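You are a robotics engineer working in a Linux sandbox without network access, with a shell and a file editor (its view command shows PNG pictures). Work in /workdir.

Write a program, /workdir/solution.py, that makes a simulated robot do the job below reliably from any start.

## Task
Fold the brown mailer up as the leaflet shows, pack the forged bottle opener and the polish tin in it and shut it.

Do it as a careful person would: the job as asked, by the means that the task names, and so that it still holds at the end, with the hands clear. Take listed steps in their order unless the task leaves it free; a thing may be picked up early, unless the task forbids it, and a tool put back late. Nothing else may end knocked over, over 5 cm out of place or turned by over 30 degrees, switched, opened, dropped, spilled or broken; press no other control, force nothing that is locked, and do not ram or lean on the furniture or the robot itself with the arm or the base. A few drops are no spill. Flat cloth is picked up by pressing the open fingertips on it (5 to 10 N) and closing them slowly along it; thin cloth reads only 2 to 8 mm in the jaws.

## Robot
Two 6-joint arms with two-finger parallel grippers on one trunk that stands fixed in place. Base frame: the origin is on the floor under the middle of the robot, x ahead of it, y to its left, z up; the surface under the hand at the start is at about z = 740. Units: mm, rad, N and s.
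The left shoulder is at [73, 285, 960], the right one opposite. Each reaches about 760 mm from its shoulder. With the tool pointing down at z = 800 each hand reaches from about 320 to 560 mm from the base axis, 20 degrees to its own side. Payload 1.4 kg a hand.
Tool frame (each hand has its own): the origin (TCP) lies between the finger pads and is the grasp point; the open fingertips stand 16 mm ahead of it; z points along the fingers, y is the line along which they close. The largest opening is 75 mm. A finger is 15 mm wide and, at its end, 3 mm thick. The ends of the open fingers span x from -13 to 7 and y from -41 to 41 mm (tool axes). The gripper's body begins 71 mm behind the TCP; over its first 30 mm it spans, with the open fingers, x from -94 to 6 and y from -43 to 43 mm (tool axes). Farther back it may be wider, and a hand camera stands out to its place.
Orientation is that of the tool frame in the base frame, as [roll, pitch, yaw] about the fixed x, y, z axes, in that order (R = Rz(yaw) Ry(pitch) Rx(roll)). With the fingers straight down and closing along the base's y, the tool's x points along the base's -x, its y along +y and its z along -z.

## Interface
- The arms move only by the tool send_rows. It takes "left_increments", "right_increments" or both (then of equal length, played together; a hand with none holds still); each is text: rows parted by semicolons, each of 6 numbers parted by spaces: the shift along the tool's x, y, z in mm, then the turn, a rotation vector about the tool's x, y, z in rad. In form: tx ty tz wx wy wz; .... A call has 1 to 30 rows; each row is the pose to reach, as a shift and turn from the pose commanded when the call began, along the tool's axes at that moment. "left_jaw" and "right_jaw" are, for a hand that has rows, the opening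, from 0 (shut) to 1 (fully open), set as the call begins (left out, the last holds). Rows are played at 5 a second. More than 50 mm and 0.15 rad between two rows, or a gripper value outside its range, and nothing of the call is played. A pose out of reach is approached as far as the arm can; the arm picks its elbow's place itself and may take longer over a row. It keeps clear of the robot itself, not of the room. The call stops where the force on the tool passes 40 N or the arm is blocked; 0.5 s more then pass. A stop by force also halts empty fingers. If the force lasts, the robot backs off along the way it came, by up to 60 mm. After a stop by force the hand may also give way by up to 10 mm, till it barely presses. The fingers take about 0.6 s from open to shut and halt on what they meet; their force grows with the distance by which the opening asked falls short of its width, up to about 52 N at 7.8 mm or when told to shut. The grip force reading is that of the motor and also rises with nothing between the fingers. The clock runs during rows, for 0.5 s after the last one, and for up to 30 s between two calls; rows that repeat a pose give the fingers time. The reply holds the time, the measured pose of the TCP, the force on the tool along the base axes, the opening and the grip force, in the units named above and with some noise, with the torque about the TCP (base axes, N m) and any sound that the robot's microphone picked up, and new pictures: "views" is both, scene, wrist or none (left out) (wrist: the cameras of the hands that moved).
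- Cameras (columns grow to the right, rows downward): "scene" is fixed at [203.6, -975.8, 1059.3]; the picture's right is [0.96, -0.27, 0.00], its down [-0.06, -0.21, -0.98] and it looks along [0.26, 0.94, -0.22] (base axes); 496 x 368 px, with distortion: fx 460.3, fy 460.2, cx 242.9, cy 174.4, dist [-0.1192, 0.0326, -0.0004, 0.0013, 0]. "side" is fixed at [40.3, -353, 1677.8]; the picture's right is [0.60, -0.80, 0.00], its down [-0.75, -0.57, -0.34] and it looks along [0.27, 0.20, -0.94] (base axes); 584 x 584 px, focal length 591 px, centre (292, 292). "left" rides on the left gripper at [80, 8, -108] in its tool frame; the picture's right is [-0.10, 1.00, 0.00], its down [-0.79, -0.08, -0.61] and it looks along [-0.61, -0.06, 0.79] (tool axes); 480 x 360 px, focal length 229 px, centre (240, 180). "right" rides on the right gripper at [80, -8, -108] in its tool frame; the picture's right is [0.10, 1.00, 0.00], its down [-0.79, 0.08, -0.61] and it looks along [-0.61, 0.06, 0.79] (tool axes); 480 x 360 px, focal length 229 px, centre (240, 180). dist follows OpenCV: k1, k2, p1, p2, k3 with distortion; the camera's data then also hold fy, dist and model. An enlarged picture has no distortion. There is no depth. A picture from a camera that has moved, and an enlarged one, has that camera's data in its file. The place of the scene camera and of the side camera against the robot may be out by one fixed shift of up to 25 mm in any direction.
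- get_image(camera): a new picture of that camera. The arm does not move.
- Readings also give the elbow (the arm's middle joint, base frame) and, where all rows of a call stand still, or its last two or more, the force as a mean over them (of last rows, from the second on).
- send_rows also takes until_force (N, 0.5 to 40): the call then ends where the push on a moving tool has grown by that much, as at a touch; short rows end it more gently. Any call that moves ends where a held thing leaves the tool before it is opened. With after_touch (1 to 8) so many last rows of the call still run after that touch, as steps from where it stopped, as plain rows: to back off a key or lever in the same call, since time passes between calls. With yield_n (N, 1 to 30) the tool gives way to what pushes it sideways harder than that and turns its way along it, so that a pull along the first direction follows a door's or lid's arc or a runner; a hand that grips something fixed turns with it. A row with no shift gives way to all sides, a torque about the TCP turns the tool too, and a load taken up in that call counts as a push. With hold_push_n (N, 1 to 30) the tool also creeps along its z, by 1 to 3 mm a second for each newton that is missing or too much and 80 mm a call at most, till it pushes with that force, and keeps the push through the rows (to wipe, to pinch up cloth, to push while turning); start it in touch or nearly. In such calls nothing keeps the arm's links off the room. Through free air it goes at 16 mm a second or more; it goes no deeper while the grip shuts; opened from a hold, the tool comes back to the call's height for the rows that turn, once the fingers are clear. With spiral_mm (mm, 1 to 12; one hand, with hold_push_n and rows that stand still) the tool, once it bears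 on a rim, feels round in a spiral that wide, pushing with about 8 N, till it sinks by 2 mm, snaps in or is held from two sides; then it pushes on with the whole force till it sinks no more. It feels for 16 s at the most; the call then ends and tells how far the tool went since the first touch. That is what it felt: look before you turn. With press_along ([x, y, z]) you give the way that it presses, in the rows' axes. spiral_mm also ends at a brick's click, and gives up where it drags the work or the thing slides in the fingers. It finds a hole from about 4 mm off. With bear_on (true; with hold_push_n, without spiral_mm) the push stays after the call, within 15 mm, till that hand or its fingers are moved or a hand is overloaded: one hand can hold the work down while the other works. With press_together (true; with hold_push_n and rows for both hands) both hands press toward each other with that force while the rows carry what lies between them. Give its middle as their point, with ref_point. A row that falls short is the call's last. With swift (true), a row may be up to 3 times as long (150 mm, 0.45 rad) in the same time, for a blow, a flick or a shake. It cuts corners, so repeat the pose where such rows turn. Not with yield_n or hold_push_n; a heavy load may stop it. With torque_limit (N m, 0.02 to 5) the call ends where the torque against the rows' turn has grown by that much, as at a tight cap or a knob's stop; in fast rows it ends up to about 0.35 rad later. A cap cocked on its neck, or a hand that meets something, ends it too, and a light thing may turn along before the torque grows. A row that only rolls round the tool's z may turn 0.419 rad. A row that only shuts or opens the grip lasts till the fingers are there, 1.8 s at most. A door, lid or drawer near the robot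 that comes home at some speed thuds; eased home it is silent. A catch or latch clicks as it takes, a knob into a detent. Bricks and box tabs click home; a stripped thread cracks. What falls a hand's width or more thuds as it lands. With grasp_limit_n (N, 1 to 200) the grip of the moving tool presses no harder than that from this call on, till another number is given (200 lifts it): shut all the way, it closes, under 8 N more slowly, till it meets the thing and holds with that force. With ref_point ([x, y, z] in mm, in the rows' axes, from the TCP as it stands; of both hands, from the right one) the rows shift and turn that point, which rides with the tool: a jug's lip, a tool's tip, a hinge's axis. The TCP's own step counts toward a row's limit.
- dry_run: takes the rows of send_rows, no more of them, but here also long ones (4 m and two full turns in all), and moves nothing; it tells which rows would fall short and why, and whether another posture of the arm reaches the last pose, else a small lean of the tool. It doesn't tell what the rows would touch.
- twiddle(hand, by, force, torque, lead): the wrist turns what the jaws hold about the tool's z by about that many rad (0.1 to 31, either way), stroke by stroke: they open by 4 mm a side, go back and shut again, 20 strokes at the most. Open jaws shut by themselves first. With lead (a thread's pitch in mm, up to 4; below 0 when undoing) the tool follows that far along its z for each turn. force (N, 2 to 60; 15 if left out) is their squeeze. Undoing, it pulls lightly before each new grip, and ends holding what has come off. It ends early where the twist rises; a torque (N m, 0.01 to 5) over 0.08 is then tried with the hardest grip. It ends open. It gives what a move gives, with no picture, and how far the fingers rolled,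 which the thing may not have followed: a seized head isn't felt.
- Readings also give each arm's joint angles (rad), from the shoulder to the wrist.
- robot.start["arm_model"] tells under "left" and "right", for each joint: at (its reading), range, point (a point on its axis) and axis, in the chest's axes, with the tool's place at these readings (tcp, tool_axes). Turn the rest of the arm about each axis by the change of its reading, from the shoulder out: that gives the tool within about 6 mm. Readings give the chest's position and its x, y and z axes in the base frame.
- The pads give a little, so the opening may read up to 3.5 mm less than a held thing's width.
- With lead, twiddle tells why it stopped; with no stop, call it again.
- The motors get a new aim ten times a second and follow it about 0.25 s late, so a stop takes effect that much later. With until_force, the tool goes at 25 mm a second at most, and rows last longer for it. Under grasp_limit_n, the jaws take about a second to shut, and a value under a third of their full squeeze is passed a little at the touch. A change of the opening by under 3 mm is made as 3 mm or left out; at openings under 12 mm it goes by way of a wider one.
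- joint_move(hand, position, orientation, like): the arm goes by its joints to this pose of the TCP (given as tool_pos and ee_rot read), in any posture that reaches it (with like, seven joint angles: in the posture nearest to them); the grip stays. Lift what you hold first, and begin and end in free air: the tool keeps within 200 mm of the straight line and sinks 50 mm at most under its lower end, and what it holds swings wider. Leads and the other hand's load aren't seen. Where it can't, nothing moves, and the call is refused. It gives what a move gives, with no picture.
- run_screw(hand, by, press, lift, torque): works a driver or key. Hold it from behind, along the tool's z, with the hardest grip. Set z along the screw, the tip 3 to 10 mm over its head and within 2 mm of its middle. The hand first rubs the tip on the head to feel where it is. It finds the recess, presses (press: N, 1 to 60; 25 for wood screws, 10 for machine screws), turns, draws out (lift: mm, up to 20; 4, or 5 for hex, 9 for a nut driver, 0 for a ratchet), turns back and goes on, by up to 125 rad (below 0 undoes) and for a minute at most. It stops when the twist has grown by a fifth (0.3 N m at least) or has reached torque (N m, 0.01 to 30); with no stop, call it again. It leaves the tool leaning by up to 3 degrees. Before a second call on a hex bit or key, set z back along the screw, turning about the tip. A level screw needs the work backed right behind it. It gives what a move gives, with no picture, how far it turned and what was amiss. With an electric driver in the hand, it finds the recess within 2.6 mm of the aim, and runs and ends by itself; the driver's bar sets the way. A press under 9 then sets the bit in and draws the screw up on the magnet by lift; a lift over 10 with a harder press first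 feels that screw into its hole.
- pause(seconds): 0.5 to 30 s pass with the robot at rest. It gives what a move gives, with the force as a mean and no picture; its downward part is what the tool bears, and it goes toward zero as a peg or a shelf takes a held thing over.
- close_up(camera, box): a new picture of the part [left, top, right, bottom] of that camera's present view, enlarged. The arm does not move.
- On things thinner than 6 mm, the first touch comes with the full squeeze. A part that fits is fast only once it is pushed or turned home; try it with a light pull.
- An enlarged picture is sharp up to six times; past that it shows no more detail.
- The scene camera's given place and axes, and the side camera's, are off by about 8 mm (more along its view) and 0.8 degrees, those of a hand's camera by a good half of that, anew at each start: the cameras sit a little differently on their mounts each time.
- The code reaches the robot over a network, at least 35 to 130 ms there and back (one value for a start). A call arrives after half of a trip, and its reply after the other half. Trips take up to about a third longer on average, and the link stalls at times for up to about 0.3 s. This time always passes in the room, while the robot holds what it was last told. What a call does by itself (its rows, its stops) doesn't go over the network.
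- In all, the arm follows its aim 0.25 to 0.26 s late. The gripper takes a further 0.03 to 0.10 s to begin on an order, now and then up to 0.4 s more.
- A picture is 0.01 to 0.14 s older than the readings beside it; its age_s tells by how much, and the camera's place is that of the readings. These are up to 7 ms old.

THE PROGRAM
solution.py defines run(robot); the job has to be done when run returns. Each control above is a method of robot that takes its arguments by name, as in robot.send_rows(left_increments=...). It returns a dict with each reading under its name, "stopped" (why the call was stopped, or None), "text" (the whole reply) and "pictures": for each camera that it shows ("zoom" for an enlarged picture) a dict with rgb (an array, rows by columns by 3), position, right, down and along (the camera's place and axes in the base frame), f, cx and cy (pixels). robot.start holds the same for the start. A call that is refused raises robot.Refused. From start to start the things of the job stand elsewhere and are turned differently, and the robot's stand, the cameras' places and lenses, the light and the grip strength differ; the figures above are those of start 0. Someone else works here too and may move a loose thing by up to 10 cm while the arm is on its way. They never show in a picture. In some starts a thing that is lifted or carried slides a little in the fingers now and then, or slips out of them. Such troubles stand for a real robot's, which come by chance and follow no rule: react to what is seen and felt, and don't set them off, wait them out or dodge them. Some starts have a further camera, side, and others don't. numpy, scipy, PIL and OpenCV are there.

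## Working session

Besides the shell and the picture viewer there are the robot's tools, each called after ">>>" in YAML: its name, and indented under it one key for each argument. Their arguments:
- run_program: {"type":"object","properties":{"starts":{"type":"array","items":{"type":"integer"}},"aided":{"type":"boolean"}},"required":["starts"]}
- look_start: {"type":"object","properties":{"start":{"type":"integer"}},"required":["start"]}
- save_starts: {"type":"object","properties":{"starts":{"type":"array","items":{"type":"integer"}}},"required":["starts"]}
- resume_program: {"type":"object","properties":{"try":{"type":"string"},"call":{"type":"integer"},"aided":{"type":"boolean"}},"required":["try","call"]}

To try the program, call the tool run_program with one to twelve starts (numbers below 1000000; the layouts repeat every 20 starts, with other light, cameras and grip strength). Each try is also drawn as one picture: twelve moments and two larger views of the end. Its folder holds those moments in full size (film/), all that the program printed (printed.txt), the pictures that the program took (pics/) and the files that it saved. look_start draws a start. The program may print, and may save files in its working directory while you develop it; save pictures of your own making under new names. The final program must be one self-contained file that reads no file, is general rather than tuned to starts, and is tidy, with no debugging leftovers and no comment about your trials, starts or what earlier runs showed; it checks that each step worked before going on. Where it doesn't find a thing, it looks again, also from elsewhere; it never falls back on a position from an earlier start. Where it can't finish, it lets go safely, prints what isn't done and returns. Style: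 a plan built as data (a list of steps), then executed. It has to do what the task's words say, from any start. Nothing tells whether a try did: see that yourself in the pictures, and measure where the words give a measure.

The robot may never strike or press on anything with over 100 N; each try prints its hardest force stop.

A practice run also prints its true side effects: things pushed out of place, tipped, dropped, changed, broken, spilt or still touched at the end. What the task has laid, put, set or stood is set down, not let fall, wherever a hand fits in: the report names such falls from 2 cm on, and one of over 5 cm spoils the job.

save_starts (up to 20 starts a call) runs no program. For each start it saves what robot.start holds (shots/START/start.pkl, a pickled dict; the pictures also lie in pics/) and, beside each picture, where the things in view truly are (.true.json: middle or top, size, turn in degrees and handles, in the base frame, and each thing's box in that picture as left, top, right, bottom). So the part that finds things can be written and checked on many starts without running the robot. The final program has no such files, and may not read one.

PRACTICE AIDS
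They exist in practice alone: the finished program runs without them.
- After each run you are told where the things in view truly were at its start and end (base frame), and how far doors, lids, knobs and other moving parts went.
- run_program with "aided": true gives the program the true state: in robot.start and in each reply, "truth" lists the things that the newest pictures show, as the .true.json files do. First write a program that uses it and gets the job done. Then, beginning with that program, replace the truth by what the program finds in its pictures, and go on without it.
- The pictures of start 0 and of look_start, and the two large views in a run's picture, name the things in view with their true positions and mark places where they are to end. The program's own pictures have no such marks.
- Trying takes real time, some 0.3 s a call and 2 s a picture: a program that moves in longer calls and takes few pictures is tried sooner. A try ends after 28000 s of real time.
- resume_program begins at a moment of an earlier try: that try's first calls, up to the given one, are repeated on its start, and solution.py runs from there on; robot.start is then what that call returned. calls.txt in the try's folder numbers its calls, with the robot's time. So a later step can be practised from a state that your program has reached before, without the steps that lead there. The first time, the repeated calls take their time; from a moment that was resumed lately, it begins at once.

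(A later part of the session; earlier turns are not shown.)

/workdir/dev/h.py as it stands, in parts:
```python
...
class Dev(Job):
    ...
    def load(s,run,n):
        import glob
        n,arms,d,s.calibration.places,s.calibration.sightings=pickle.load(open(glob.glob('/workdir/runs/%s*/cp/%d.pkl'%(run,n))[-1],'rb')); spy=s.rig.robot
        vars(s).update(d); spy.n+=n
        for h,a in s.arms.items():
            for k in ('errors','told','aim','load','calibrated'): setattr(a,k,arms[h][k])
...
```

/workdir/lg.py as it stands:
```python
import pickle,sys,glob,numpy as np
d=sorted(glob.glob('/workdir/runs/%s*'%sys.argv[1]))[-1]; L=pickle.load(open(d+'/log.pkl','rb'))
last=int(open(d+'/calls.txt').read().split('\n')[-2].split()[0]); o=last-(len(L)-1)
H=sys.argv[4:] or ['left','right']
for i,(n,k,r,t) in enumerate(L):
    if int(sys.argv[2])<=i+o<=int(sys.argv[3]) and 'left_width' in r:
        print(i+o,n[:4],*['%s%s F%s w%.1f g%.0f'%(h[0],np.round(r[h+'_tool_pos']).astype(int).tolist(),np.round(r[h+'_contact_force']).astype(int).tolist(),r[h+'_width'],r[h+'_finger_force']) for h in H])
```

```bash
cd /workdir && grep -E "^ +(held|0|80|over|45|65|pinched) " runs/092_start9/say.txt | head -8 | cut -c1-260 | sed -E 's/R(front|back) ear [0-9]+,? ?//g; s/, Rinner.*//'; echo; grep -E "^ +(80|over|45|65|pinched) " runs/088_start14/say.txt runs/085_start6/say.txt -h | head -10 | cut -c1-260 | sed -E 's/(l|r)\[-?2[0-9] [^]]*\]\[[^]]*\][0-9]+ //'; tail -2 runs/091_start9/printed.txt | cut -c1-600
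```

```text
   held r[87 33 34][ -2   1 -12]2 [381, -11, 741] -91 0 | back 90, front 83, Lback ear 90, Lfront ear 95
   0 l[-158   -9    8][ 5  0 -2]0 r[87 33 34][ -1   0 -12]2 [381, -12, 741] -91 0 | back 90, front 83, Lback ear 90, Lfront ear 95, Linner 29, Louter 3, Lrim 32
   45 l[-132   -5   56][ 3 -1  0]0 r[87 33 33][ -2   1 -12]2 [381, -12, 741] -91 0 | back 90, front 83, Lback ear 90, Lfront ear 95, Linner 28, Louter 50, Lrim 36
   80 l[-84  -5  79][4 2 0]0 r[87 33 33][ -2   0 -12]2 [381, -12, 741] -91 0 | back 90, front 83, Lback ear 90, Lfront ear 95, Linner 36, Louter 75, Lrim 39
   over l[-78  -3  46][ 0  1 -6]44 r[87 33 33][ -1   1 -11]2 [381, -12, 741] -91 0 | back 90, front 87, Lback ear 90, Lfront ear 115, Linner 62, Louter 90, Lrim 54
   45 l[-79  -7  28][ 3  1 -4]35 r[87 33 33][ -1   0 -11]2 [381, -12, 741] -91 0 | back 90, front 83, Lback ear 91, Lfront ear 95, Linner 82, Louter 90, Lrim 60
   65 l[-81  -5  17][ 1  2 -4]32 r[87 33 33][ -2   0 -10]2 [381, -12, 741] -91 0 | back 90, front 83, Lback ear 91, Lfront ear 94, Linner 91, Louter 90, Lrim 62
   pinched l[-92  -5  15][1 1 0]9 r[88 33 34][ -3   1 -12]2 [381, -13, 741] -91 0 | back 90, front 83, Lback ear 90, Lfront ear 90, Linner 114, Louter 90, Lrim 65

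   80 r[85 -7 80][-2  2  0]0 [395, -14, 741] -92 0 | back 86, front 88, Lfront ear 90, Linner 93, Louter 89, Lrim 86, Rback ear 90, Rfront ear 95, Rinner 30, Router 80, Rrim 33
   over r[83 -6 47][ 0  0 -4]45 [395, -14, 741] -92 0 | back 86, front 88, Lfront ear 90, Linner 93, Louter 89, Lrim 86, Rback ear 90, Rfront ear 95, Rinner 47, Router 90, Rrim 70
   45 r[80 -7 28][-3  2 -3]35 [395, -14, 741] -92 0 | back 86, front 88, Lfront ear 90, Linner 93, Louter 89, Lrim 86, Rback ear 90, Rfront ear 95, Rinner 45, Router 90, Rrim 94
   65 r[82 -4 18][-3  1 -4]32 [395, -14, 741] -92 0 | back 86, front 88, Linner 93, Louter 89, Lrim 86, Rback ear 90, Rfront ear 93, Rinner 52, Router 90, Rrim 98
   pinched r[93 -5 17][-1  0 -3]8 [395, -14, 741] -92 0 | back 86, front 88, Linner 93, Louter 89, Lrim 86, Rback ear 90, Rfront ear 90, Rinner 109, Router 90, Rrim 71
   80 l[-85  -5  80][ 2  3 -1]0 r[85 34 34][ -2   1 -11]2 [378, -17, 741] -92 0 | back 90, front 83, Lback ear 90, Lfront ear 95, Linner 25, Louter 84, Lrim 32, Rback ear 93, Rfront ear 95, Rinner 30, Rrim 13
   over l[-85  -5  45][ 1  0 -4]44 r[85 34 34][ -3   1 -12]2 [378, -17, 741] -92 0 | back 90, front 83, Lback ear 90, Lfront ear 95, Linner 40, Louter 90, Lrim 81, Rback ear 93, Rfront ear 95, Rinner 30, Rrim 13
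   45 l[-80  -5  29][ 2 -1 -5]35 r[84 35 34][ -2   1 -12]2 [378, -17, 741] -92 0 | back 90, front 84, Lback ear 90, Lfront ear 94, Linner 52, Louter 90, Lrim 88, Rback ear 93, Rfront ear 95, Rinner 30, Rrim 13
   65 l[-90  -6  27][-1 -2  3]20 r[84 35 34][ -2   1 -12]2 [378, -17, 742] -91 0 | back 90, front 84, Lback ear 91, Lfront ear 92, Linner 72, Louter 90, Lrim 89, Rback ear 93, Rfront ear 95, Rinner 30, Rrim 13
   pinched l[-94  -8  27][-1 -2  2]8 r[85 35 34][ -2   0 -11]2 [378, -18, 742] -91 0 | back 89, front 83, Lback ear 90, Lfront ear 90, Linner 104, Louter 90, Lrim 76, Rback ear 94, Rfront ear 95, Rinner 30, Rrim 13
```

```bash
cd /workdir && grep -vE "lag|^   " runs/091_start0/say.txt | cut -c1-190 | sed -E 's/ [LR](rim|inner) -?[0-9]+\/[0-9na]+//g' | head -50; for s in 8 12 18; do echo == $s; grep -vE "lag|^   " runs/091_start$s/say.txt | cut -c1-170 | head -24; done
```

```text
OK  calibrate #0 n=9 t=28 off [-6.9  0.1  0.5] 0.79 [ 256. -146. -120.] err [ 0. -0.  0.]
OK  locate o #0 n=11 t=33 opener [ 535. -351.   44.] true [541.0, -354.0, 750.0] -134.0 0
OK  locate t #0 n=12 t=36 tin [392. 159. 119.] true [397.0, 161.0, 750.0] -173.0 0
NOT park t #0 n=27 t=60
OK  locate t #0 n=28 t=62 tin [391. 373.  14.] true [401.0, 373.0, 750.0] -173.0 0
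OK  bring_home #0 n=42 t=86 0.90 [292. -14. -94.] err [ 0.2 -1.2 -0.2]
OK  calibrate #0 n=52 t=121 0.91 [290. -13. -94.] err [-1.6 -0.1 -0.2]
OK  lift_side_flap l #0 n=67 t=151 0.89 [289. -16. -93.] err [-1.6 -0.3 -0. ]
OK  crease_rim l #0 n=88 t=195 0.85 [289. -24. -92.] err [-1.2 -0.8 -0. ]
OK  lift_side_flap r #0 n=103 t=226 0.85 [288. -23. -93.] err [-1.9 -0.6 -0. ]
OK  crease_rim r #0 n=124 t=270 0.78 [291. -26. -94.] err [-1.  -0.7  0. ]
  !! 126  ['right hand out of reach, approached as far as the arm can: row 7 (row 7: the arm would meet the other arm; short by 11.0 mm and 0.035 rad)']
  TROUBLE bring_home 126 right hand out of reach, approached as far as the arm can: row 7 (row 7: the arm would meet the other arm; sho ['bring_home:1431', 'drag_blank:1465']
NOT bring_home #0 n=135 t=291 0.79 [291. -26. -94.] err [-0.9 -1.1 -0. ]
  !! 137  ['right hand out of reach, approached as far as the arm can: row 7 (row 7: the arm would meet the other arm; short by 11.0 mm and 0.035 rad)']
  TROUBLE bring_home 137 right hand out of reach, approached as far as the arm can: row 7 (row 7: the arm would meet the other arm; sho ['bring_home:1431', 'drag_blank:1465']
OK  bring_home #1 n=146 t=311 0.79 [291. -25. -94.] err [-1.5 -0.2  0. ]
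OK  lift_back_ear l #0 n=161 t=340 0.79 [291. -25. -94.] err [-1.6 -0.3 -0.2] Lback ear 26/23
OK  crease_back_ear l #0 n=175 t=376 0.79 [292. -24. -94.] err [-1.1 -0.5  0. ] Lback ear 90/91
OK  lift_back_ear r #0 n=190 t=405 0.79 [292. -26. -94.] err [-1.6 -1.4 -0.1] Rback ear 27/24
  !! 192  ['right hand out of reach, approached as far as the arm can: row 7 (row 7: the arm would meet the other arm; short by 11.0 mm and 0.035 rad)']
  TROUBLE bring_home 192 right hand out of reach, approached as far as the arm can: row 7 (row 7: the arm would meet the other arm; sho ['bring_home:1431', 'drag_blank:1465']
OK  bring_home #0 n=201 t=426 0.79 [292. -26. -94.] err [-1.5 -1.  -0.1]
OK  crease_back_ear r #0 n=215 t=462 0.81 [292. -26. -93.] err [-1.7 -0.5  0. ] Rback ear 93/92
  !! 217  ['right hand out of reach, approached as far as the arm can: row 7 (row 7: the arm would meet the other arm; short by 11.0 mm and 0.035 rad)']
  TROUBLE bring_home 217 right hand out of reach, approached as far as the arm can: row 7 (row 7: the arm would meet the other arm; sho ['bring_home:1431', 'drag_blank:1465']
NOT bring_home #0 n=226 t=483 0.81 [292. -26. -93.] err [-1.9 -0.8  0.1]
  !! 228  ['right hand out of reach, approached as far as the arm can: row 7 (row 7: the arm would meet the other arm; short by 11.0 mm and 0.035 rad)']
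  TROUBLE bring_home 228 right hand out of reach, approached as far as the arm can: row 7 (row 7: the arm would meet the other arm; sho ['bring_home:1431', 'drag_blank:1465']
NOT bring_home #1 n=237 t=503 0.81 [292. -26. -93.] err [-2.  -0.3  0.1]
  !! 239  ['right hand out of reach, approached as far as the arm can: row 7 (row 7: the arm would meet the other arm; short by 13.0 mm and 0.035 rad)']
  TROUBLE bring_home 239 right hand out of reach, approached as far as the arm can: row 7 (row 7: the arm would meet the other arm; sho ['bring_home:1431', 'drag_blank:1465']
NOT bring_home #2 n=248 t=524 0.80 [292. -26. -93.] err [-1.9 -0.4  0.1] Router -6/0
  !! 250  ['right hand out of reach, approached as far as the arm can: row 7 (row 7: the arm would meet the other arm; short by 13.0 mm and 0.035 rad)']
  TROUBLE bring_home 250 right hand out of reach, approached as far as the arm can: row 7 (row 7: the arm would meet the other arm; sho ['bring_home:1431', 'drag_blank:1465']
NOT bring_home #3 n=259 t=544 0.81 [292. -26. -93.] err [-1.7 -0.4  0. ]
  !! 261  ['right hand out of reach, approached as far as the arm can: row 7 (row 7: the arm would meet the other arm; short by 13.0 mm and 0.035 rad)']
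  TROUBLE bring_home 261 right hand out of reach, approached as far as the arm can: row 7 (row 7: the arm would meet the other arm; sho ['bring_home:1431', 'drag_blank:1465']
NOT bring_home #4 n=270 t=564 0.81 [293. -26. -93.] err [-1.3 -0.4  0.1]
  !! 272  ['right hand out of reach, approached as far as the arm can: row 7 (row 7: the arm would meet the other arm; short by 12.0 mm and 0.035 rad)']
  TROUBLE bring_home 272 right hand out of reach, approached as far as the arm can: row 7 (row 7: the arm would meet the other arm; sho ['bring_home:1431', 'drag_blank:1465']
OK  bring_home #5 n=281 t=585 0.81 [292. -26. -94.] err [-2. -0.  0.] Router -6/0
  !! 286 stopped in row 13 (right hand): the force on the tool passed its limit at 41 N (the readin []
  TROUBLE raise_back 286 stopped in row 13 (right hand): the force on the tool passed its limit at 41 N (the readings are from after th ['raise_back:1569', 'move_both:991']
FAILED the mailer is not to be seen
real 883 s [301, -26, 757] -93 16 | back 16, Lback ear 90, Linner 27, Lrim 28, Rback ear 89, Rinner 23, Rrim 29
== 8
OK  calibrate #0 n=7 t=22 off [-3.2 -1.3  0. ] 0.92 [371.  97. -58.] err [0. 0. 0.]
OK  locate o #0 n=8 t=26 opener [ 536. -225.  -31.] true [540.0, -219.0, 750.0] 145.0 0
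OK  locate t #0 n=10 t=31 tin [716. 209. -32.] true [710.0, 210.0, 750.0] 165.0 0
NOT park o #0 n=25 t=54
OK  locate o #0 n=30 t=66 opener [ 390. -377.  -30.] true [392.0, -375.0, 750.0] 149.0 0
  TROUBLE park t 42 the tin is not where it was seen []
NOT park t #0 n=46 t=113 tin [714. 208.  -1.] true [710.0, 210.0, 750.0] 165.0 0
  TROUBLE park t 58 the tin is not where it was seen []
NOT park t #1 n=62 t=160 tin [713. 207.   0.] true [710.0, 210.0, 750.0] 165.0 0
  TROUBLE park t 74 the tin is not where it was seen []
NOT park t #2 n=78 t=208 tin [715. 207.  -3.] true [710.0, 210.0, 750.0] 165.0 0
  TROUBLE park t 90 the tin is not where it was seen []
NOT park t #3 n=94 t=255 tin [716. 207. -44.] true [710.0, 210.0, 750.0] 165.0 0
  TROUBLE park t 106 the tin is not where it was seen []
NOT park t #4 n=110 t=303 tin [716. 208.  -2.] true [710.0, 210.0, 750.0] 165.0 0
  TROUBLE park t 122 the tin is not where it was seen []
NOT park t #5 n=126 t=351 tin [717. 208. -22.] true [710.0, 210.0, 750.0] 165.0 0
FAILED could not put the tin aside
real 467 s [374, 99, 741] -58 0 | 
== 12
OK  calibrate #0 n=7 t=22 off [-0.8  1.6  0.2] 0.90 [ 345.  -80. -125.] err [-0. -0.  0.]
OK  locate o #0 n=8 t=25 opener [ 353. -338.   31.] true [357.0, -339.0, 750.0] 31.0 0
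OK  locate t #0 n=9 t=29 tin [318. 229. -51.] true [316.0, 227.0, 750.0] 65.0 0
NOT park o #0 n=24 t=51
OK  locate o #0 n=25 t=53 opener [ 392. -370.   32.] true [395.0, -370.0, 750.0] 31.0 0
NOT park o #1 n=40 t=76
OK  locate o #0 n=41 t=78 opener [ 388. -369.   33.] true [392.0, -371.0, 750.0] 32.0 0
NOT park o #2 n=56 t=101
OK  locate o #0 n=57 t=103 opener [ 390. -367.   33.] true [393.0, -369.0, 750.0] 32.0 0
NOT park o #3 n=72 t=125
OK  locate o #0 n=73 t=128 opener [ 389. -370.   33.] true [392.0, -371.0, 750.0] 33.0 0
NOT park o #4 n=88 t=150
OK  locate o #0 n=89 t=152 opener [ 390. -369.   34.] true [393.0, -371.0, 750.0] 34.0 0
NOT park o #5 n=104 t=175
OK  locate o #0 n=105 t=178 opener [ 391. -369.   35.] true [395.0, -371.0, 750.0] 35.0 0
FAILED could not put the opener aside
real 236 s [346, -82, 741] -125 0 | 
== 18
OK  calibrate #0 n=7 t=23 off [-6.  -0.5 -0.2] 0.87 [ 309.  103. -107.] err [ 0. -0.  0.]
OK  locate o #0 n=12 t=37 opener [ 201. -233.  -84.] true [204.0, -232.0, 750.0] -86.0 0
OK  locate t #0 n=13 t=40 tin [506. 340.  18.] true [509.0, 340.0, 750.0] -7.0 0
  TROUBLE park o 20 the opener is not in the hand ['park:1369']
NOT park o #0 n=26 t=64
OK  locate o #0 n=31 t=78 opener [ 192. -231.  -84.] true [194.0, -230.0, 750.0] -86.0 0
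  TROUBLE park o 31 the opener cannot be taken where it lies []
NOT park o #1 n=35 t=84 opener [ 192. -231.  -84.] true [194.0, -230.0, 750.0] -86.0 0
  TROUBLE park o 35 the opener cannot be taken where it lies []
NOT park o #2 n=39 t=90 opener [ 192. -231.  -84.] true [194.0, -230.0, 750.0] -86.0 0
  TROUBLE park o 39 the opener cannot be taken where it lies []
NOT park o #3 n=43 t=95 opener [ 192. -231.  -84.] true [194.0, -230.0, 750.0] -86.0 0
  TROUBLE park o 43 the opener cannot be taken where it lies []
NOT park o #4 n=47 t=101 opener [ 192. -231.  -84.] true [194.0, -230.0, 750.0] -86.0 0
  TROUBLE park o 47 the opener cannot be taken where it lies []
NOT park o #5 n=51 t=107 opener [ 192. -231.  -84.] true [194.0, -230.0, 750.0] -86.0 0
FAILED could not put the opener aside
real 153 s [315, 104, 741] -107 0 | 
```

```bash
cd /workdir && python3 - <<'E'
import pickle,cv2,numpy as np
ims=[]
for run,idx in (('091_start8',[31]),('091_start18',[14,15,16])):
    L=pickle.load(open('runs/%s/log.pkl'%run,'rb'))
    for i in range(idx[0],idx[-1]+2):
        n,k,r,t=L[i]
        for c,p in (r.get('pictures') or {}).items():
            im=p['rgb'][:,:,::-1].copy(); cv2.putText(im,'%s %d %s'%(run,i,c),(3,14),0,.5,(0,255,255),1); ims.append(im)
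L=pickle.load(open('runs/091_start18/log.pkl','rb'))
for i in range(14,21): r=L[i][2]; print(i,L[i][0],r['right_tool_pos'],r['right_ee_rot'],r['right_width'],r['right_contact_force'])
cv2.imwrite('w/o.png',np.hstack(ims[:3]))
E
grep -n "def find_ware" -A62 src/c_vision.py
```

```text
14 send_rows [233.3, -213.1, 856.5] [-2.695, -0.017, 1.703] 75.1 [-2.7, -0.5, 1.0]
15 send_rows [208.6, -224.2, 800.2] [-2.695, -0.018, 1.675] 47.9 [0.4, 1.7, 2.6]
16 send_rows [208.1, -224.6, 779.7] [-2.695, -0.018, 1.675] 47.9 [0.2, 0.8, 0.8]
17 send_rows [212.7, -227.2, 766.7] [-2.714, -0.002, 1.675] 47.9 [-1.4, -1.1, 2.7]
18 send_rows [207.6, -226.2, 770.8] [-2.696, -0.014, 1.676] 47.9 [2.4, 0.8, -1.7]
19 send_rows [200.1, -224.4, 773.6] [-2.655, -0.03, 1.667] 0.0 [5.3, -2.5, 19.6]
20 pause [200.0, -224.3, 773.6] [-2.655, -0.03, 1.667] 0.0 [5.7, -1.4, 19.6]
165:def find_ware(name, view, camera):
166-    """Places where the view shows the green tin or the dark, long opener on the table."""
167-    grid = table_grid(2, 11)
168-    light, brown, green = (view.flatten(image, camera, grid) for image in (view.light, view.brown, view.green))
169-    unseen = np.isnan(light) | (np.linalg.norm(grid[..., :2] - camera[:2, 3], axis=-1) > 2 * (camera[2, 3] - TABLE_Z))
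170-    if unseen.all():
171-        return []
172-    brown, green = brown - np.percentile(brown[~unseen], 30), green - np.median(green[~unseen])
173-    if name == 'tin':
174-        return [p.place for p in patches(green > 0.09, unseen, grid) if 42 < p.length < 90 and 38 < p.width < 64 and p.area > 1200]
175-    ground = cv2.morphologyEx(np.nan_to_num(light), cv2.MORPH_CLOSE, disc(31))
176-    for ratio in (0.62, 0.68, 0.74, 0.55):
177-        dark = (light < ratio * ground) & (np.abs(brown) < 0.075) & (green < 0.06)
178-        found = [p.place for p in patches(dark, unseen, grid)
179-                 if 120 < p.length < 160 and 25 < p.width < 60 and 2000 < p.area < 5500
180-                 and np.median(light[p.around]) > 1.22 * np.median(light[p.inner]) and np.percentile(brown[p.around], 70) < 0.05]
181-        if found:
182-            break
183-    return found
184-
185-
186-def in_tray(name, view, camera, box):
187-    """Whether the tray's brown floor shows enough of the tin's green or the opener's grey."""
188-    u, v = np.meshgrid(np.arange(-86, 87, 2), np.arange(-50, 51, 2))
189-    floor = apply(box, np.stack([u, v, np.full(u.shape, 12)], -1))
190-    light, brown, green = (view.flatten(image, camera, floor) for image in (view.light, view.brown, view.green))
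191-    brown, green = brown * light / (light - 29), green - np.nanpercentile(green, 30)
192-    grey = (brown < np.nanpercentile(brown, 70) - 0.07) & (green < 0.03)
193-    say('  tray', name, 4 * np.sum(green > 0.06), 4 * np.sum(grey), np.isfinite(brown).mean().round(2))
194-    return 4 * np.sum(green > 0.06) > 700 if name == 'tin' else 4 * np.sum(grey) > 1100
195-
196-
```

View /workdir/w/o.png

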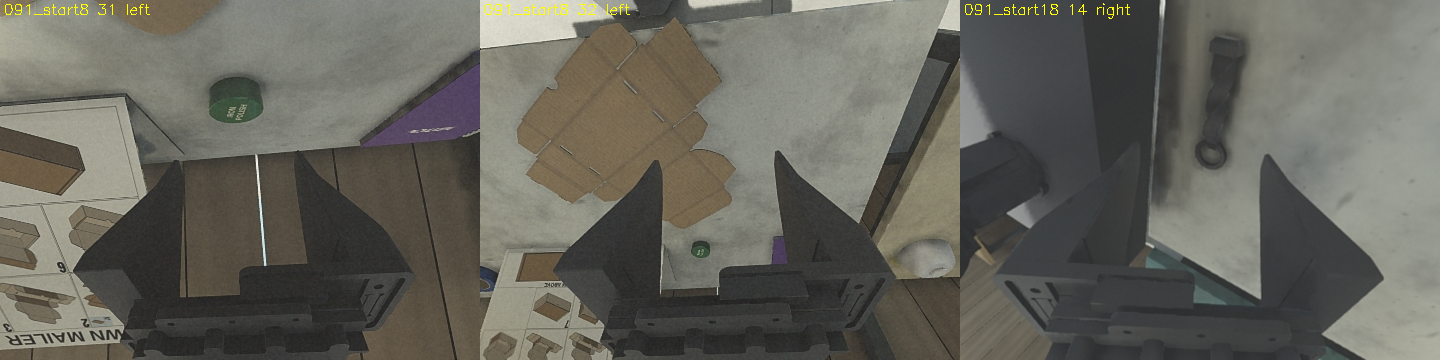

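```bash
cd /workdir && python3 lg.py 091_start0 282 288 | cut -c1-220; python3 lg.py 091_start0 125 126 | cut -c1-220; grep -B2 -A3 "TROUBLE lift_back" runs/091_start11/say.txt | cut -c1-200; cat w/q.py; sed -n 1,200p dev/mock.py | head -90
```

```text
282 send l[384, 52, 857] F[-3, 2, 0] w43.8 g0 r[372, -123, 854] F[-3, -2, 0] w43.8 g0
283 send l[389, 53, 791] F[-4, 2, 1] w43.8 g0 r[377, -125, 791] F[-2, -1, 1] w43.8 g0
284 send l[388, 54, 791] F[-4, 3, 0] w2.1 g52 r[376, -124, 792] F[3, 0, 1] w2.1 g52
285 paus l[388, 54, 791] F[-4, 2, 0] w2.0 g52 r[376, -124, 792] F[2, 0, 1] w2.1 g52
286 send l[350, 54, 804] F[-4, 2, 1] w2.0 g52 r[341, -120, 797] F[-1, -1, 10] w2.1 g52
287 send l[350, 54, 804] F[0, 0, 3] w2.1 g52 r[341, -120, 797] F[-1, -2, 11] w2.1 g52
288 send l[349, 55, 802] F[0, -2, 0] w12.1 g0 r[341, -120, 797] F[-1, -1, 11] w2.1 g52
125 send l[305, 79, 823] F[-3, 3, 1] w0.0 g40 r[250, -261, 957] F[0, 1, 1] w74.9 g0
126 send l[305, 79, 823] F[-1, 1, 0] w0.0 g40 r[293, -155, 830] F[0, 0, 2] w0.0 g37
OK  crease_rim r #0 n=192 t=380 0.83 [306.  -3. -89.] err [ 2.6  0.9 -0.3] Lrim 52/27 Linner 3/27 Rrim 50/29 Rinner -4/27
  !! 197 stopped in row 3 (right hand): the force on the tool passed its limit at 44 N (the reading []
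  TROUBLE lift_back_ear l 197 stopped in row 3 (right hand): the force on the tool passed its limit at 44 N (the readings are from after the ['lift_back_ear:1524', 'press:1068']
NOT lift_back_ear l #0 n=204 t=400 0.82 [305.  -2. -89.] err [ 2.3  0.6 -0.2] Lback ear 2/1 Lrim 50/27 Linner 1/27 Rrim 54/29 Rinner -1/27
OK  lift_back_ear l #1 n=219 t=430 0.82 [306.  -2. -89.] err [ 2.5  0.2 -0.2] Lback ear 26/23 Lrim 51/27 Linner 1/27 Rrim 54/29 Rinner -1/27
OK  crease_back_ear l #0 n=233 t=465 0.87 [308.  -0. -89.] err [ 2.6  0.1 -0.2] Lback ear 92/92 Lrim 52/27 Linner 1/27 Rrim 54/29 Rinner -1/27
import runpy,pickle,sys,numpy as np
G=runpy.run_path('/workdir/solution.py'); globals().update({k:v for k,v in G.items() if not k.startswith('__')})
exec(open('/workdir/dev/clear.py').read())
ARM={h:Arm(h) for h in HANDS}
for h,a in ARM.items(): a.q=np.array([0.3,0.7,1.3,1.0,1.57,0.0])
def qq(h,X,g,side='left'):
    B=on_table(X,0,-90); T=B@g[0] if side=='left' else B@MIRROR_U@g[0]@MIRROR_Y
    t,short=ik(h,T,ARM[h].q,False); q=t-ARM[h].bend(gravity_torques(h,t),ARM[h].errors)
    return q,(joint_room(q) if short<.3 else -9)
def both_gap(X,gl,gr,wl=0,wr=0):
    a,b=qq('left',X,gl),qq('right',X,gr); A,Bq=spheres('left',a[0],wl),spheres('right',b[0],wr)
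    return round(gap(A,Bq)),round(a[1],2),round(b[1],2),round(min(plate_gap(A),plate_gap(Bq)))
"""Kinematic stand-in for the robot: lints a dev program for reach and clearances."""
import sys,pickle,glob,runpy,os,numpy as np
from scipy.spatial.transform import Rotation
G=runpy.run_path('/workdir/solution.py'); globals().update({k:v for k,v in G.items() if not k.startswith('__')})
exec(open('/workdir/dev/clear.py').read())
Dev.felt=lambda s,side,hand=None:(np.zeros(3),np.array([20.,0,0]))
class Mock:
    is_mock=True
    class Refused(Exception): pass
    def __init__(s,r):
        s.q={h:np.delete(r[h+'_joint angles'],2) for h in HANDS}; s.T={h:fk(h,s.q[h]) for h in HANDS}; s.w={h:r[h+'_width'] for h in HANDS}; s.n=0; s.t=0; s.start=s.reply(); s.job=None
    def reply(s):
        r={'stopped':None,'text':'click','pictures':{},'t':s.t}
        for h in HANDS:
            r.update({h+'_tool_pos':s.T[h][:3,3],h+'_ee_rot':Rotation.from_matrix(s.T[h][:3,:3]).as_euler('xyz'),h+'_joint angles':np.insert(s.q[h],2,0),h+'_width':s.w[h],h+'_contact_force':[0,0,0],h+'_finger_force':0})
        return r
    def send_rows(s,**k):
        s.n+=1; rows={h:[np.array(x.split(),float) for x in k[h+'_increments'].split(';')] for h in HANDS if h+'_increments' in k}
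        T0=dict(s.T); worst={}; job=s.job; f=sys._getframe()
        while f and f.f_code.co_name!='play': f=f.f_back
        plan,first=f.f_locals['rows'],0; names=[]
        while f:
            if 'solution' in f.f_code.co_filename: names.append('%s:%d'%(f.f_code.co_name,f.f_lineno))
            f=f.f_back
        for h in rows:
            if h+'_jaw' in k: s.w[h]=max(2.2,k[h+'_jaw']*75)
        for i in range(len(next(iter(rows.values())))):
            s.t+=.2; C={}
            for h in rows:
                T=T0[h]@pose(rotv(rows[h][i][3:]),rows[h][i][:3]); d=inv(s.T[h])@T
                if np.linalg.norm(d[:3,3])>50 or np.linalg.norm(logr(d[:3,:3]))>.15: print(s.n,'ROW TOO LONG',h,i)
                s.T[h]=T; q,e=ik(h,T,s.q[h]); s.q[h]=plan[h][first+i][0]
                if e>1 or joint_room(q)<0.03: worst['reach '+h]=-round(e)
                if job.box is not None and not getattr(job,'blind',0):
                    c=clear(inv(job.box)@job.arms[h].tool(s.q[h]),s.w[h],job.angles,tips=False)
                    if c[0]<2 and c[1]!='finger': key='%s %s/%s'%(h[0],c[1],c[2]); worst[key]=min(worst.get(key,99),c[0])
            S={h:spheres(h,ik(h,s.T[h],s.q[h])[0],s.w[h]) for h in HANDS}
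            for name,d in [('arms',gap(S['left'],S['right']))]+[('plate '+h,plate_gap(S[h])) for h in rows]:
                if d<(26 if name=='arms' else 15): worst[name]=min(worst.get(name,99),round(d))
        s.t+=.6
        for key,v in worst.items():
            K=(' '.join(n for n in names[::-1] if n.split(':')[0] not in('play','move','fly','do','main','run','move_both','fly_both','slide')),key.replace('left ','L').replace('right ','R')); FOUND.setdefault(K,{})[CASE]=v
        return s.reply()
    def __getattr__(s,n): return lambda **k:s.reply()

FOUND={}
r=pickle.load(open('/workdir/shots/0/start.pkl','rb'))
os.makedirs('/tmp/m',exist_ok=True); os.chdir('/tmp/m')
only=sys.argv[1].split(',') if len(sys.argv)>1 and sys.argv[1] else None
CASES=eval(sys.argv[2]) if len(sys.argv)>2 else [(288,390,-12,0,0),(305,410,14,0,0),(296,400,0,25,6),(296,400,0,-25,-6)]
for CASE,(x0,far,dx,dy,dyaw) in enumerate(CASES):
    m=Mock(r); job=Dev(m); m.job=job; job.mock=True; job.tray=on_table(far,0,-90); job.home=on_table(x0,0,-90); job.front=x0-130; job.box=job.home
    FOUND_=dict(FOUND); job.blind=1; job.stand_by(*HANDS); job.blind=0; FOUND.clear(); FOUND.update(FOUND_)
    for step in build_plan():
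        if step.action in (calibrate,locate,park,drag_blank,pack): continue
        job.box=on_table((far if job.angles['back']>20 else x0)+dx,dy,-90+dyaw)
        skip=only and not any(o in step.action.__name__ for o in only); job.blind=skip; before=dict(FOUND)
        try: step.action(job,*step.args)
        except Failed as e:
            import traceback; FOUND.setdefault((' '.join(f'{f.name}:{f.lineno}' for f in traceback.extract_tb(e.__traceback__)[1:-3]),'FAILED '+str(e)[:40]),{})[CASE]=0
            if step.action is lift_side_flap: job.angles.update({step.args[0]+' rim':5,step.args[0]+' inner':22})
        job.look()
        if step.action is lift_side_flap: job.angles[step.args[0]+' inner']=28
        if step.action is crease_rim: job.angles.update({step.args[0]+' rim':20,step.args[0]+' inner':25})
        if step.action is raise_back: job.angles['back']=42
        if skip: FOUND.clear(); FOUND.update(before)
last=None
for (where,key),v in FOUND.items():
    print('' if where==last else '\n'+where,'|',key,','.join('%d'%v[c] if c in v else '.' for c in range(len(CASES))),end=''); last=where
print()
```

```bash
cd /workdir && cat dev/clear.py; sed -n 1,176p src/a_geo.py | grep -n "def gripper_parts" -A22; python3 lg.py 091_start11 194 198 | cut -c1-200; python3 - <<'E'
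import pickle
L=pickle.load(open('/workdir/runs/091_start0/log.pkl','rb'))
print(L[286][2]['text'][:900])
L=pickle.load(open('/workdir/runs/091_start11/log.pkl','rb'))
print(L[197][2]['text'][:400])
E
```

```text
"""Offline clearances: gripper against panels, table, plate and the other arm."""
from scipy.spatial import ConvexHull
exec(open('/workdir/dev/shapes.py').read())
def _pts():
    P={}
    for n,p in PANELS.items():
        o=np.array(p[3],float); u,v=np.meshgrid(np.arange(o[:,0].min(),o[:,0].max(),5),np.arange(o[:,1].min(),o[:,1].max(),5)); m=inside(p[3],u,v)
        q=np.vstack([np.c_[u[m],v[m]],edge_samples(p[3],3)[0],o]); P[n]=np.c_[q,np.full(len(q),1.5)]
    return P
_P=_pts(); _H={}; _C={}
def hulls(W):
    W=round(W)
    if W not in _H:
        parts=gripper_parts(W)+[np.array([(x,y,z) for x in (-14,72) for y in (-8,8) for z in (-96,-118)],float)]
        _H[W]=([ConvexHull(p).equations for p in parts],np.vstack(parts))
    return _H[W]
PARTN=['tip','finger','tip','finger','body','motor','camera','bracket']
def cloud(angles):
    k=tuple(sorted((a,round(b)) for a,b in angles.items()))
    if k not in _C:
        F=panel_frames(angles); _C[k]=(np.vstack([apply(F[n],p) for n,p in _P.items()]),np.concatenate([[n]*len(p) for n,p in _P.items()]))
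    return _C[k]
def clear(T,W,angles,skip=(),tips=True):
    """T: tool in the box frame. Least clearance to the panels, with names."""
    P,N=cloud(angles); m=~np.isin(N,skip) if skip else slice(None); p=apply(inv(T),P[m]); N=N[m]; best=(99,'','')
    for E,name in zip(hulls(W)[0],PARTN):
        if name=='tip' and not tips: continue
        d=(p@E[:,:3].T+E[:,3]).max(1)-1.5; i=d.argmin()
        if d[i]<best[0]: best=(round(d[i]),name,str(N[i]))
    V=hulls(W)[1]; w=apply(T,V[V[:,2]<0])[:,2].min()
    if w<best[0]: best=(round(w),'hand','table')
    return best
MU=np.diag([-1.,1,1,1]); MY=np.diag([1.,-1,1,1])
def own(h,T): return T if h=='left' else MU@T@MY
194 send l[239, 221, 958] F[1, 0, 0] w75.0 g0 r[318, -27, 765] F[-2, -2, 1] w0.0 g45
195 send l[239, 221, 958] F[0, 0, -1] w75.0 g0 r[314, -32, 754] F[-4, -5, 20] w0.0 g45
196 send l[239, 221, 958] F[1, 0, 0] w75.0 g0 r[314, -34, 752] F[-6, -6, 27] w0.0 g44
197 send l[239, 221, 958] F[0, -1, 0] w75.0 g0 r[318, -29, 754] F[-3, -4, 11] w0.0 g0
198 send l[239, 221, 958] F[1, 0, -1] w75.0 g0 r[318, -29, 754] F[-2, -3, 11] w0.0 g0
t: 597.5
left_tool_pos: [350.5, 54.2, 804.3]
left_ee_rot: [-3.123, 0.477, 3.044]
left_contact_force: [-3.6, 2.4, 1.1]
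left_moment: [-0.07, -0.21, 0.03]
left_width: 2.0
left_finger_force: 51.9
left_joint angles: [0.756, 0.414, 0.0, 2.091, 0.239, 1.84, 0.599]
left_elbow: [152.0, 212.9, 1201.9]
right_tool_pos: [341.2, -120.1, 797.1]
right_ee_rot: [3.133, 0.429, 3.051]
right_contact_force: [-1.1, -1.0, 10.1]
right_moment: [0.06, 0.39, -0.03]
right_width: 2.1
right_finger_force: 51.6
right_joint angles: [0.623, 0.319, 0.0, 2.253, 0.23, 1.841, 0.667]
right_elbow: [144.0, -240.2, 1211.0]
left joints allow a turn about the tool's z of: [2.793, -1.396]
right joints allow a turn about the tool's z of: [1.396, -0.524]
chest position: [-0.2, 0.1, 959.9]
chest axes: [[1.0, 0.0, 0.0001], [0.0, 1.0, 0.0], [-0.0001, 0.0, 1.0]]
stops so far: 1, the hardest at 41 N
stopped in row 13 (right hand): the forc
t: 389.1
left_tool_pos: [239.4, 221.1, 958.2]
left_ee_rot: [-2.873, 0.553, 2.135]
left_contact_force: [0.3, -0.7, -0.1]
left_moment: [-0.02, 0.01, 0.0]
left_width: 75.0
left_finger_force: 0.0
left_joint angles: [0.082, -0.337, 0.0, 2.218, 1.148, 0.97, -0.967]
left_elbow: [-7.1, 306.0, 1209.1]
right_tool_pos: [317.6, -28.8, 753.9]
right_ee_rot: [-3.138, 0.553, -2.068]
right_contact_force: [-2.9, -3
```

```bash
cd /workdir && cat dev/shapes.py; grep -n "def gripper_parts" -A20 src/*.py | cut -d- -f3- ; cat w/t7.py
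```

```text
def hand_spheres(width):
    w=width/2; S=[]
    for s in (1,-1):
        S+=[(x,s*(w+1),13,3) for x in (-4,4)]+[(x,s*(w+3),0,4.5) for x in (-17,-7,3)]+[(x,s*(w+6),-17,7) for x in (-30,-15,0)]+[(x,s*(w+13),-42,13) for x in (-50,-28,-6)]
    S+=[(x,y,-69,11) for x in np.linspace(-83,-4,5) for y in np.linspace(-35,35,5)]
    S+=[(-44,0,z,32) for z in (-105,-135,-166)]
    S+=[(x,0,z,r) for x,z,r in ((0,-100,12),(25,-104,12),(50,-108,12),(72,-112,16),(90,-117,18))]
    return np.array(S,float)
def spheres(h,q,width):
    frames,axes,points=chain(h,q); T=frames[-1]@TOOL_ZERO; H=hand_spheres(width)
    S=[np.c_[apply(T,H[:,:3]),H[:,3]]]
    for a,b,r,n in ((points[1],points[2],42,6),(points[2],apply(frames[2],(140,0,324)),42,3),(apply(frames[2],(140,0,324)),points[3],32,7),(points[3],points[4],38,3)):
        S.append(np.c_[np.linspace(a,b,n),np.full(n,r)])
    return np.vstack(S+[np.r_[apply(frames[3],(399,0,379)),30]])
def gap(A,B): return (np.linalg.norm(A[:,None,:3]-B[None,:,:3],axis=2)-A[:,None,3]-B[None,:,3]).min()
def plate_gap(S):
    S=S[S[:,2]<1960]
    return (np.hypot(np.maximum(S[:,0]-160,0),np.maximum(S[:,2]-856,0))-S[:,3]).min()
src/c_vision.py:50:def gripper_parts(width):
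    """Corner points of the gripper's convex parts in the tool frame: fingers, body, motor, camera."""
    def slab(x0, x1, y0, y1, z):
        return [(x, y, z) for x in (x0, x1) for y in (y0, y1)]
    w = width / 2
    parts = []
    for s in (1, -1):
        tip, waist = slab(-7, 6.5, s * w, s * (w + 2.5), 16), slab(-28, 7, s * w, s * (w + 7.5), -7)
        parts += [tip + waist, waist + slab(-62, 7, s * w, s * (w + 27), -42) + slab(-75, 7, s * w, s * (w + 27), -62)]
    parts.append(slab(-94, 7, -46, 46, -58) + slab(-94, 7, -46, 46, -80))
    parts.append(slab(-92, -14, -31, 31, -80) + slab(-76, -14, -31, 31, -200))
    parts.append(slab(70, 102, -22, 22, -100) + slab(70, 102, -22, 22, -134))
    return [np.array(part, float) for part in parts]


def table_grid(step, height=0.0):
    x, y = np.meshgrid(np.arange(60, 820, step), np.arange(-600, 600, step), indexing='ij')
    return np.stack([x, y, np.full(x.shape, TABLE_Z + height)], -1)


def disc(size):
"""Offline: can the wares be parked and the blank be dragged in each layout, also when things have been moved?"""
exec(open('/workdir/w/q.py').read())
import json,glob,time
from multiprocessing import Pool
class J: pass
def case(a):
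    s,k=a; rng=np.random.default_rng(s*100+k); T={}
    for f in glob.glob(f'/workdir/shots/{s}/pics/*.true.json')+glob.glob(f'/workdir/shots/{s}/*.true.json'):
        d=json.load(open(f)); d=d if isinstance(d,list) else d.get('things',d)
        for t in d: T[t['name']]=t
    P={n:on_table(*T[m]['centre'][:2],T[m]['yaw']) for n,m in (('box','brown mailer'),('opener','forged bottle opener'),('tin','polish tin'))}
    job=J(); job.arms=ARM; job.box=P['box']; job.locked=set(); job.angles=dict.fromkeys(HINGES,0.)
    reach=apply(job.box,FLAT_POINTS)[:,0]; job.front=reach.min()
    job.home=on_table(np.clip(reach.max()-240,288,305),0,-90); job.tray=on_table(np.clip(reach.max()-255,390,410),0,-90)
    out=[s,k]; t0=time.time()
    for name in WARES:
        lies=P[name]
        if k:
            a=rng.uniform(0,360); lies=shift(80*cosd(a),80*sind(a))@lies@pose(rz(rng.uniform(-30,30)))
            if room_from(name,lies,apply(job.box,FLAT_POINTS))<25 or lies[0,3]<190: continue
        o=[name,place_of(lies).round()]
        for i in range(4):
            if not in_the_way(job,name,lies) and packing_way(job,name,lies): break
            w=parking_way(job,name,lies)
            if not w: o.append('FAIL'); break
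            E=w[1][-1][0]; lies=pose(E[:3,:3]@w[0].T@lies[:3,:3],(*apply(E,(0,0,TIP))[:2],740)); o+=['tilt%d'%np.degrees(np.arccos(-w[0][2,2])),place_of(lies).round()]
        else: o.append('FAIL loop')
        out+=o
    if not k:
        for i in range(8):
            start,way=place_of(job.box@shift(*MIDDLE)),way_home(job)
            if np.abs(way).max()<3: break
            for most in (50,30,15):
                stroke=way*(1,1,min(1,most/(abs(way[2])+1e-9))); path=[on_table(*(start+stroke*x))@shift(*-MIDDLE) for x in np.linspace(0,1,9)]
                spots=plan_stroke(job,path)
                if spots: break
            else: out.append('DRAG FAIL'); break
            out.append(list(spots.values())); job.box=path[-1]
    return ' '.join(map(str,out+['%ds'%(time.time()-t0)]))
if __name__=='__main__':
    for r in Pool(8).map(case,eval(sys.argv[1])):
        if len(sys.argv)<3 or 'FAIL' in r: print(r.replace('. ',' ').replace('.]',']').replace('  ',' '))
```

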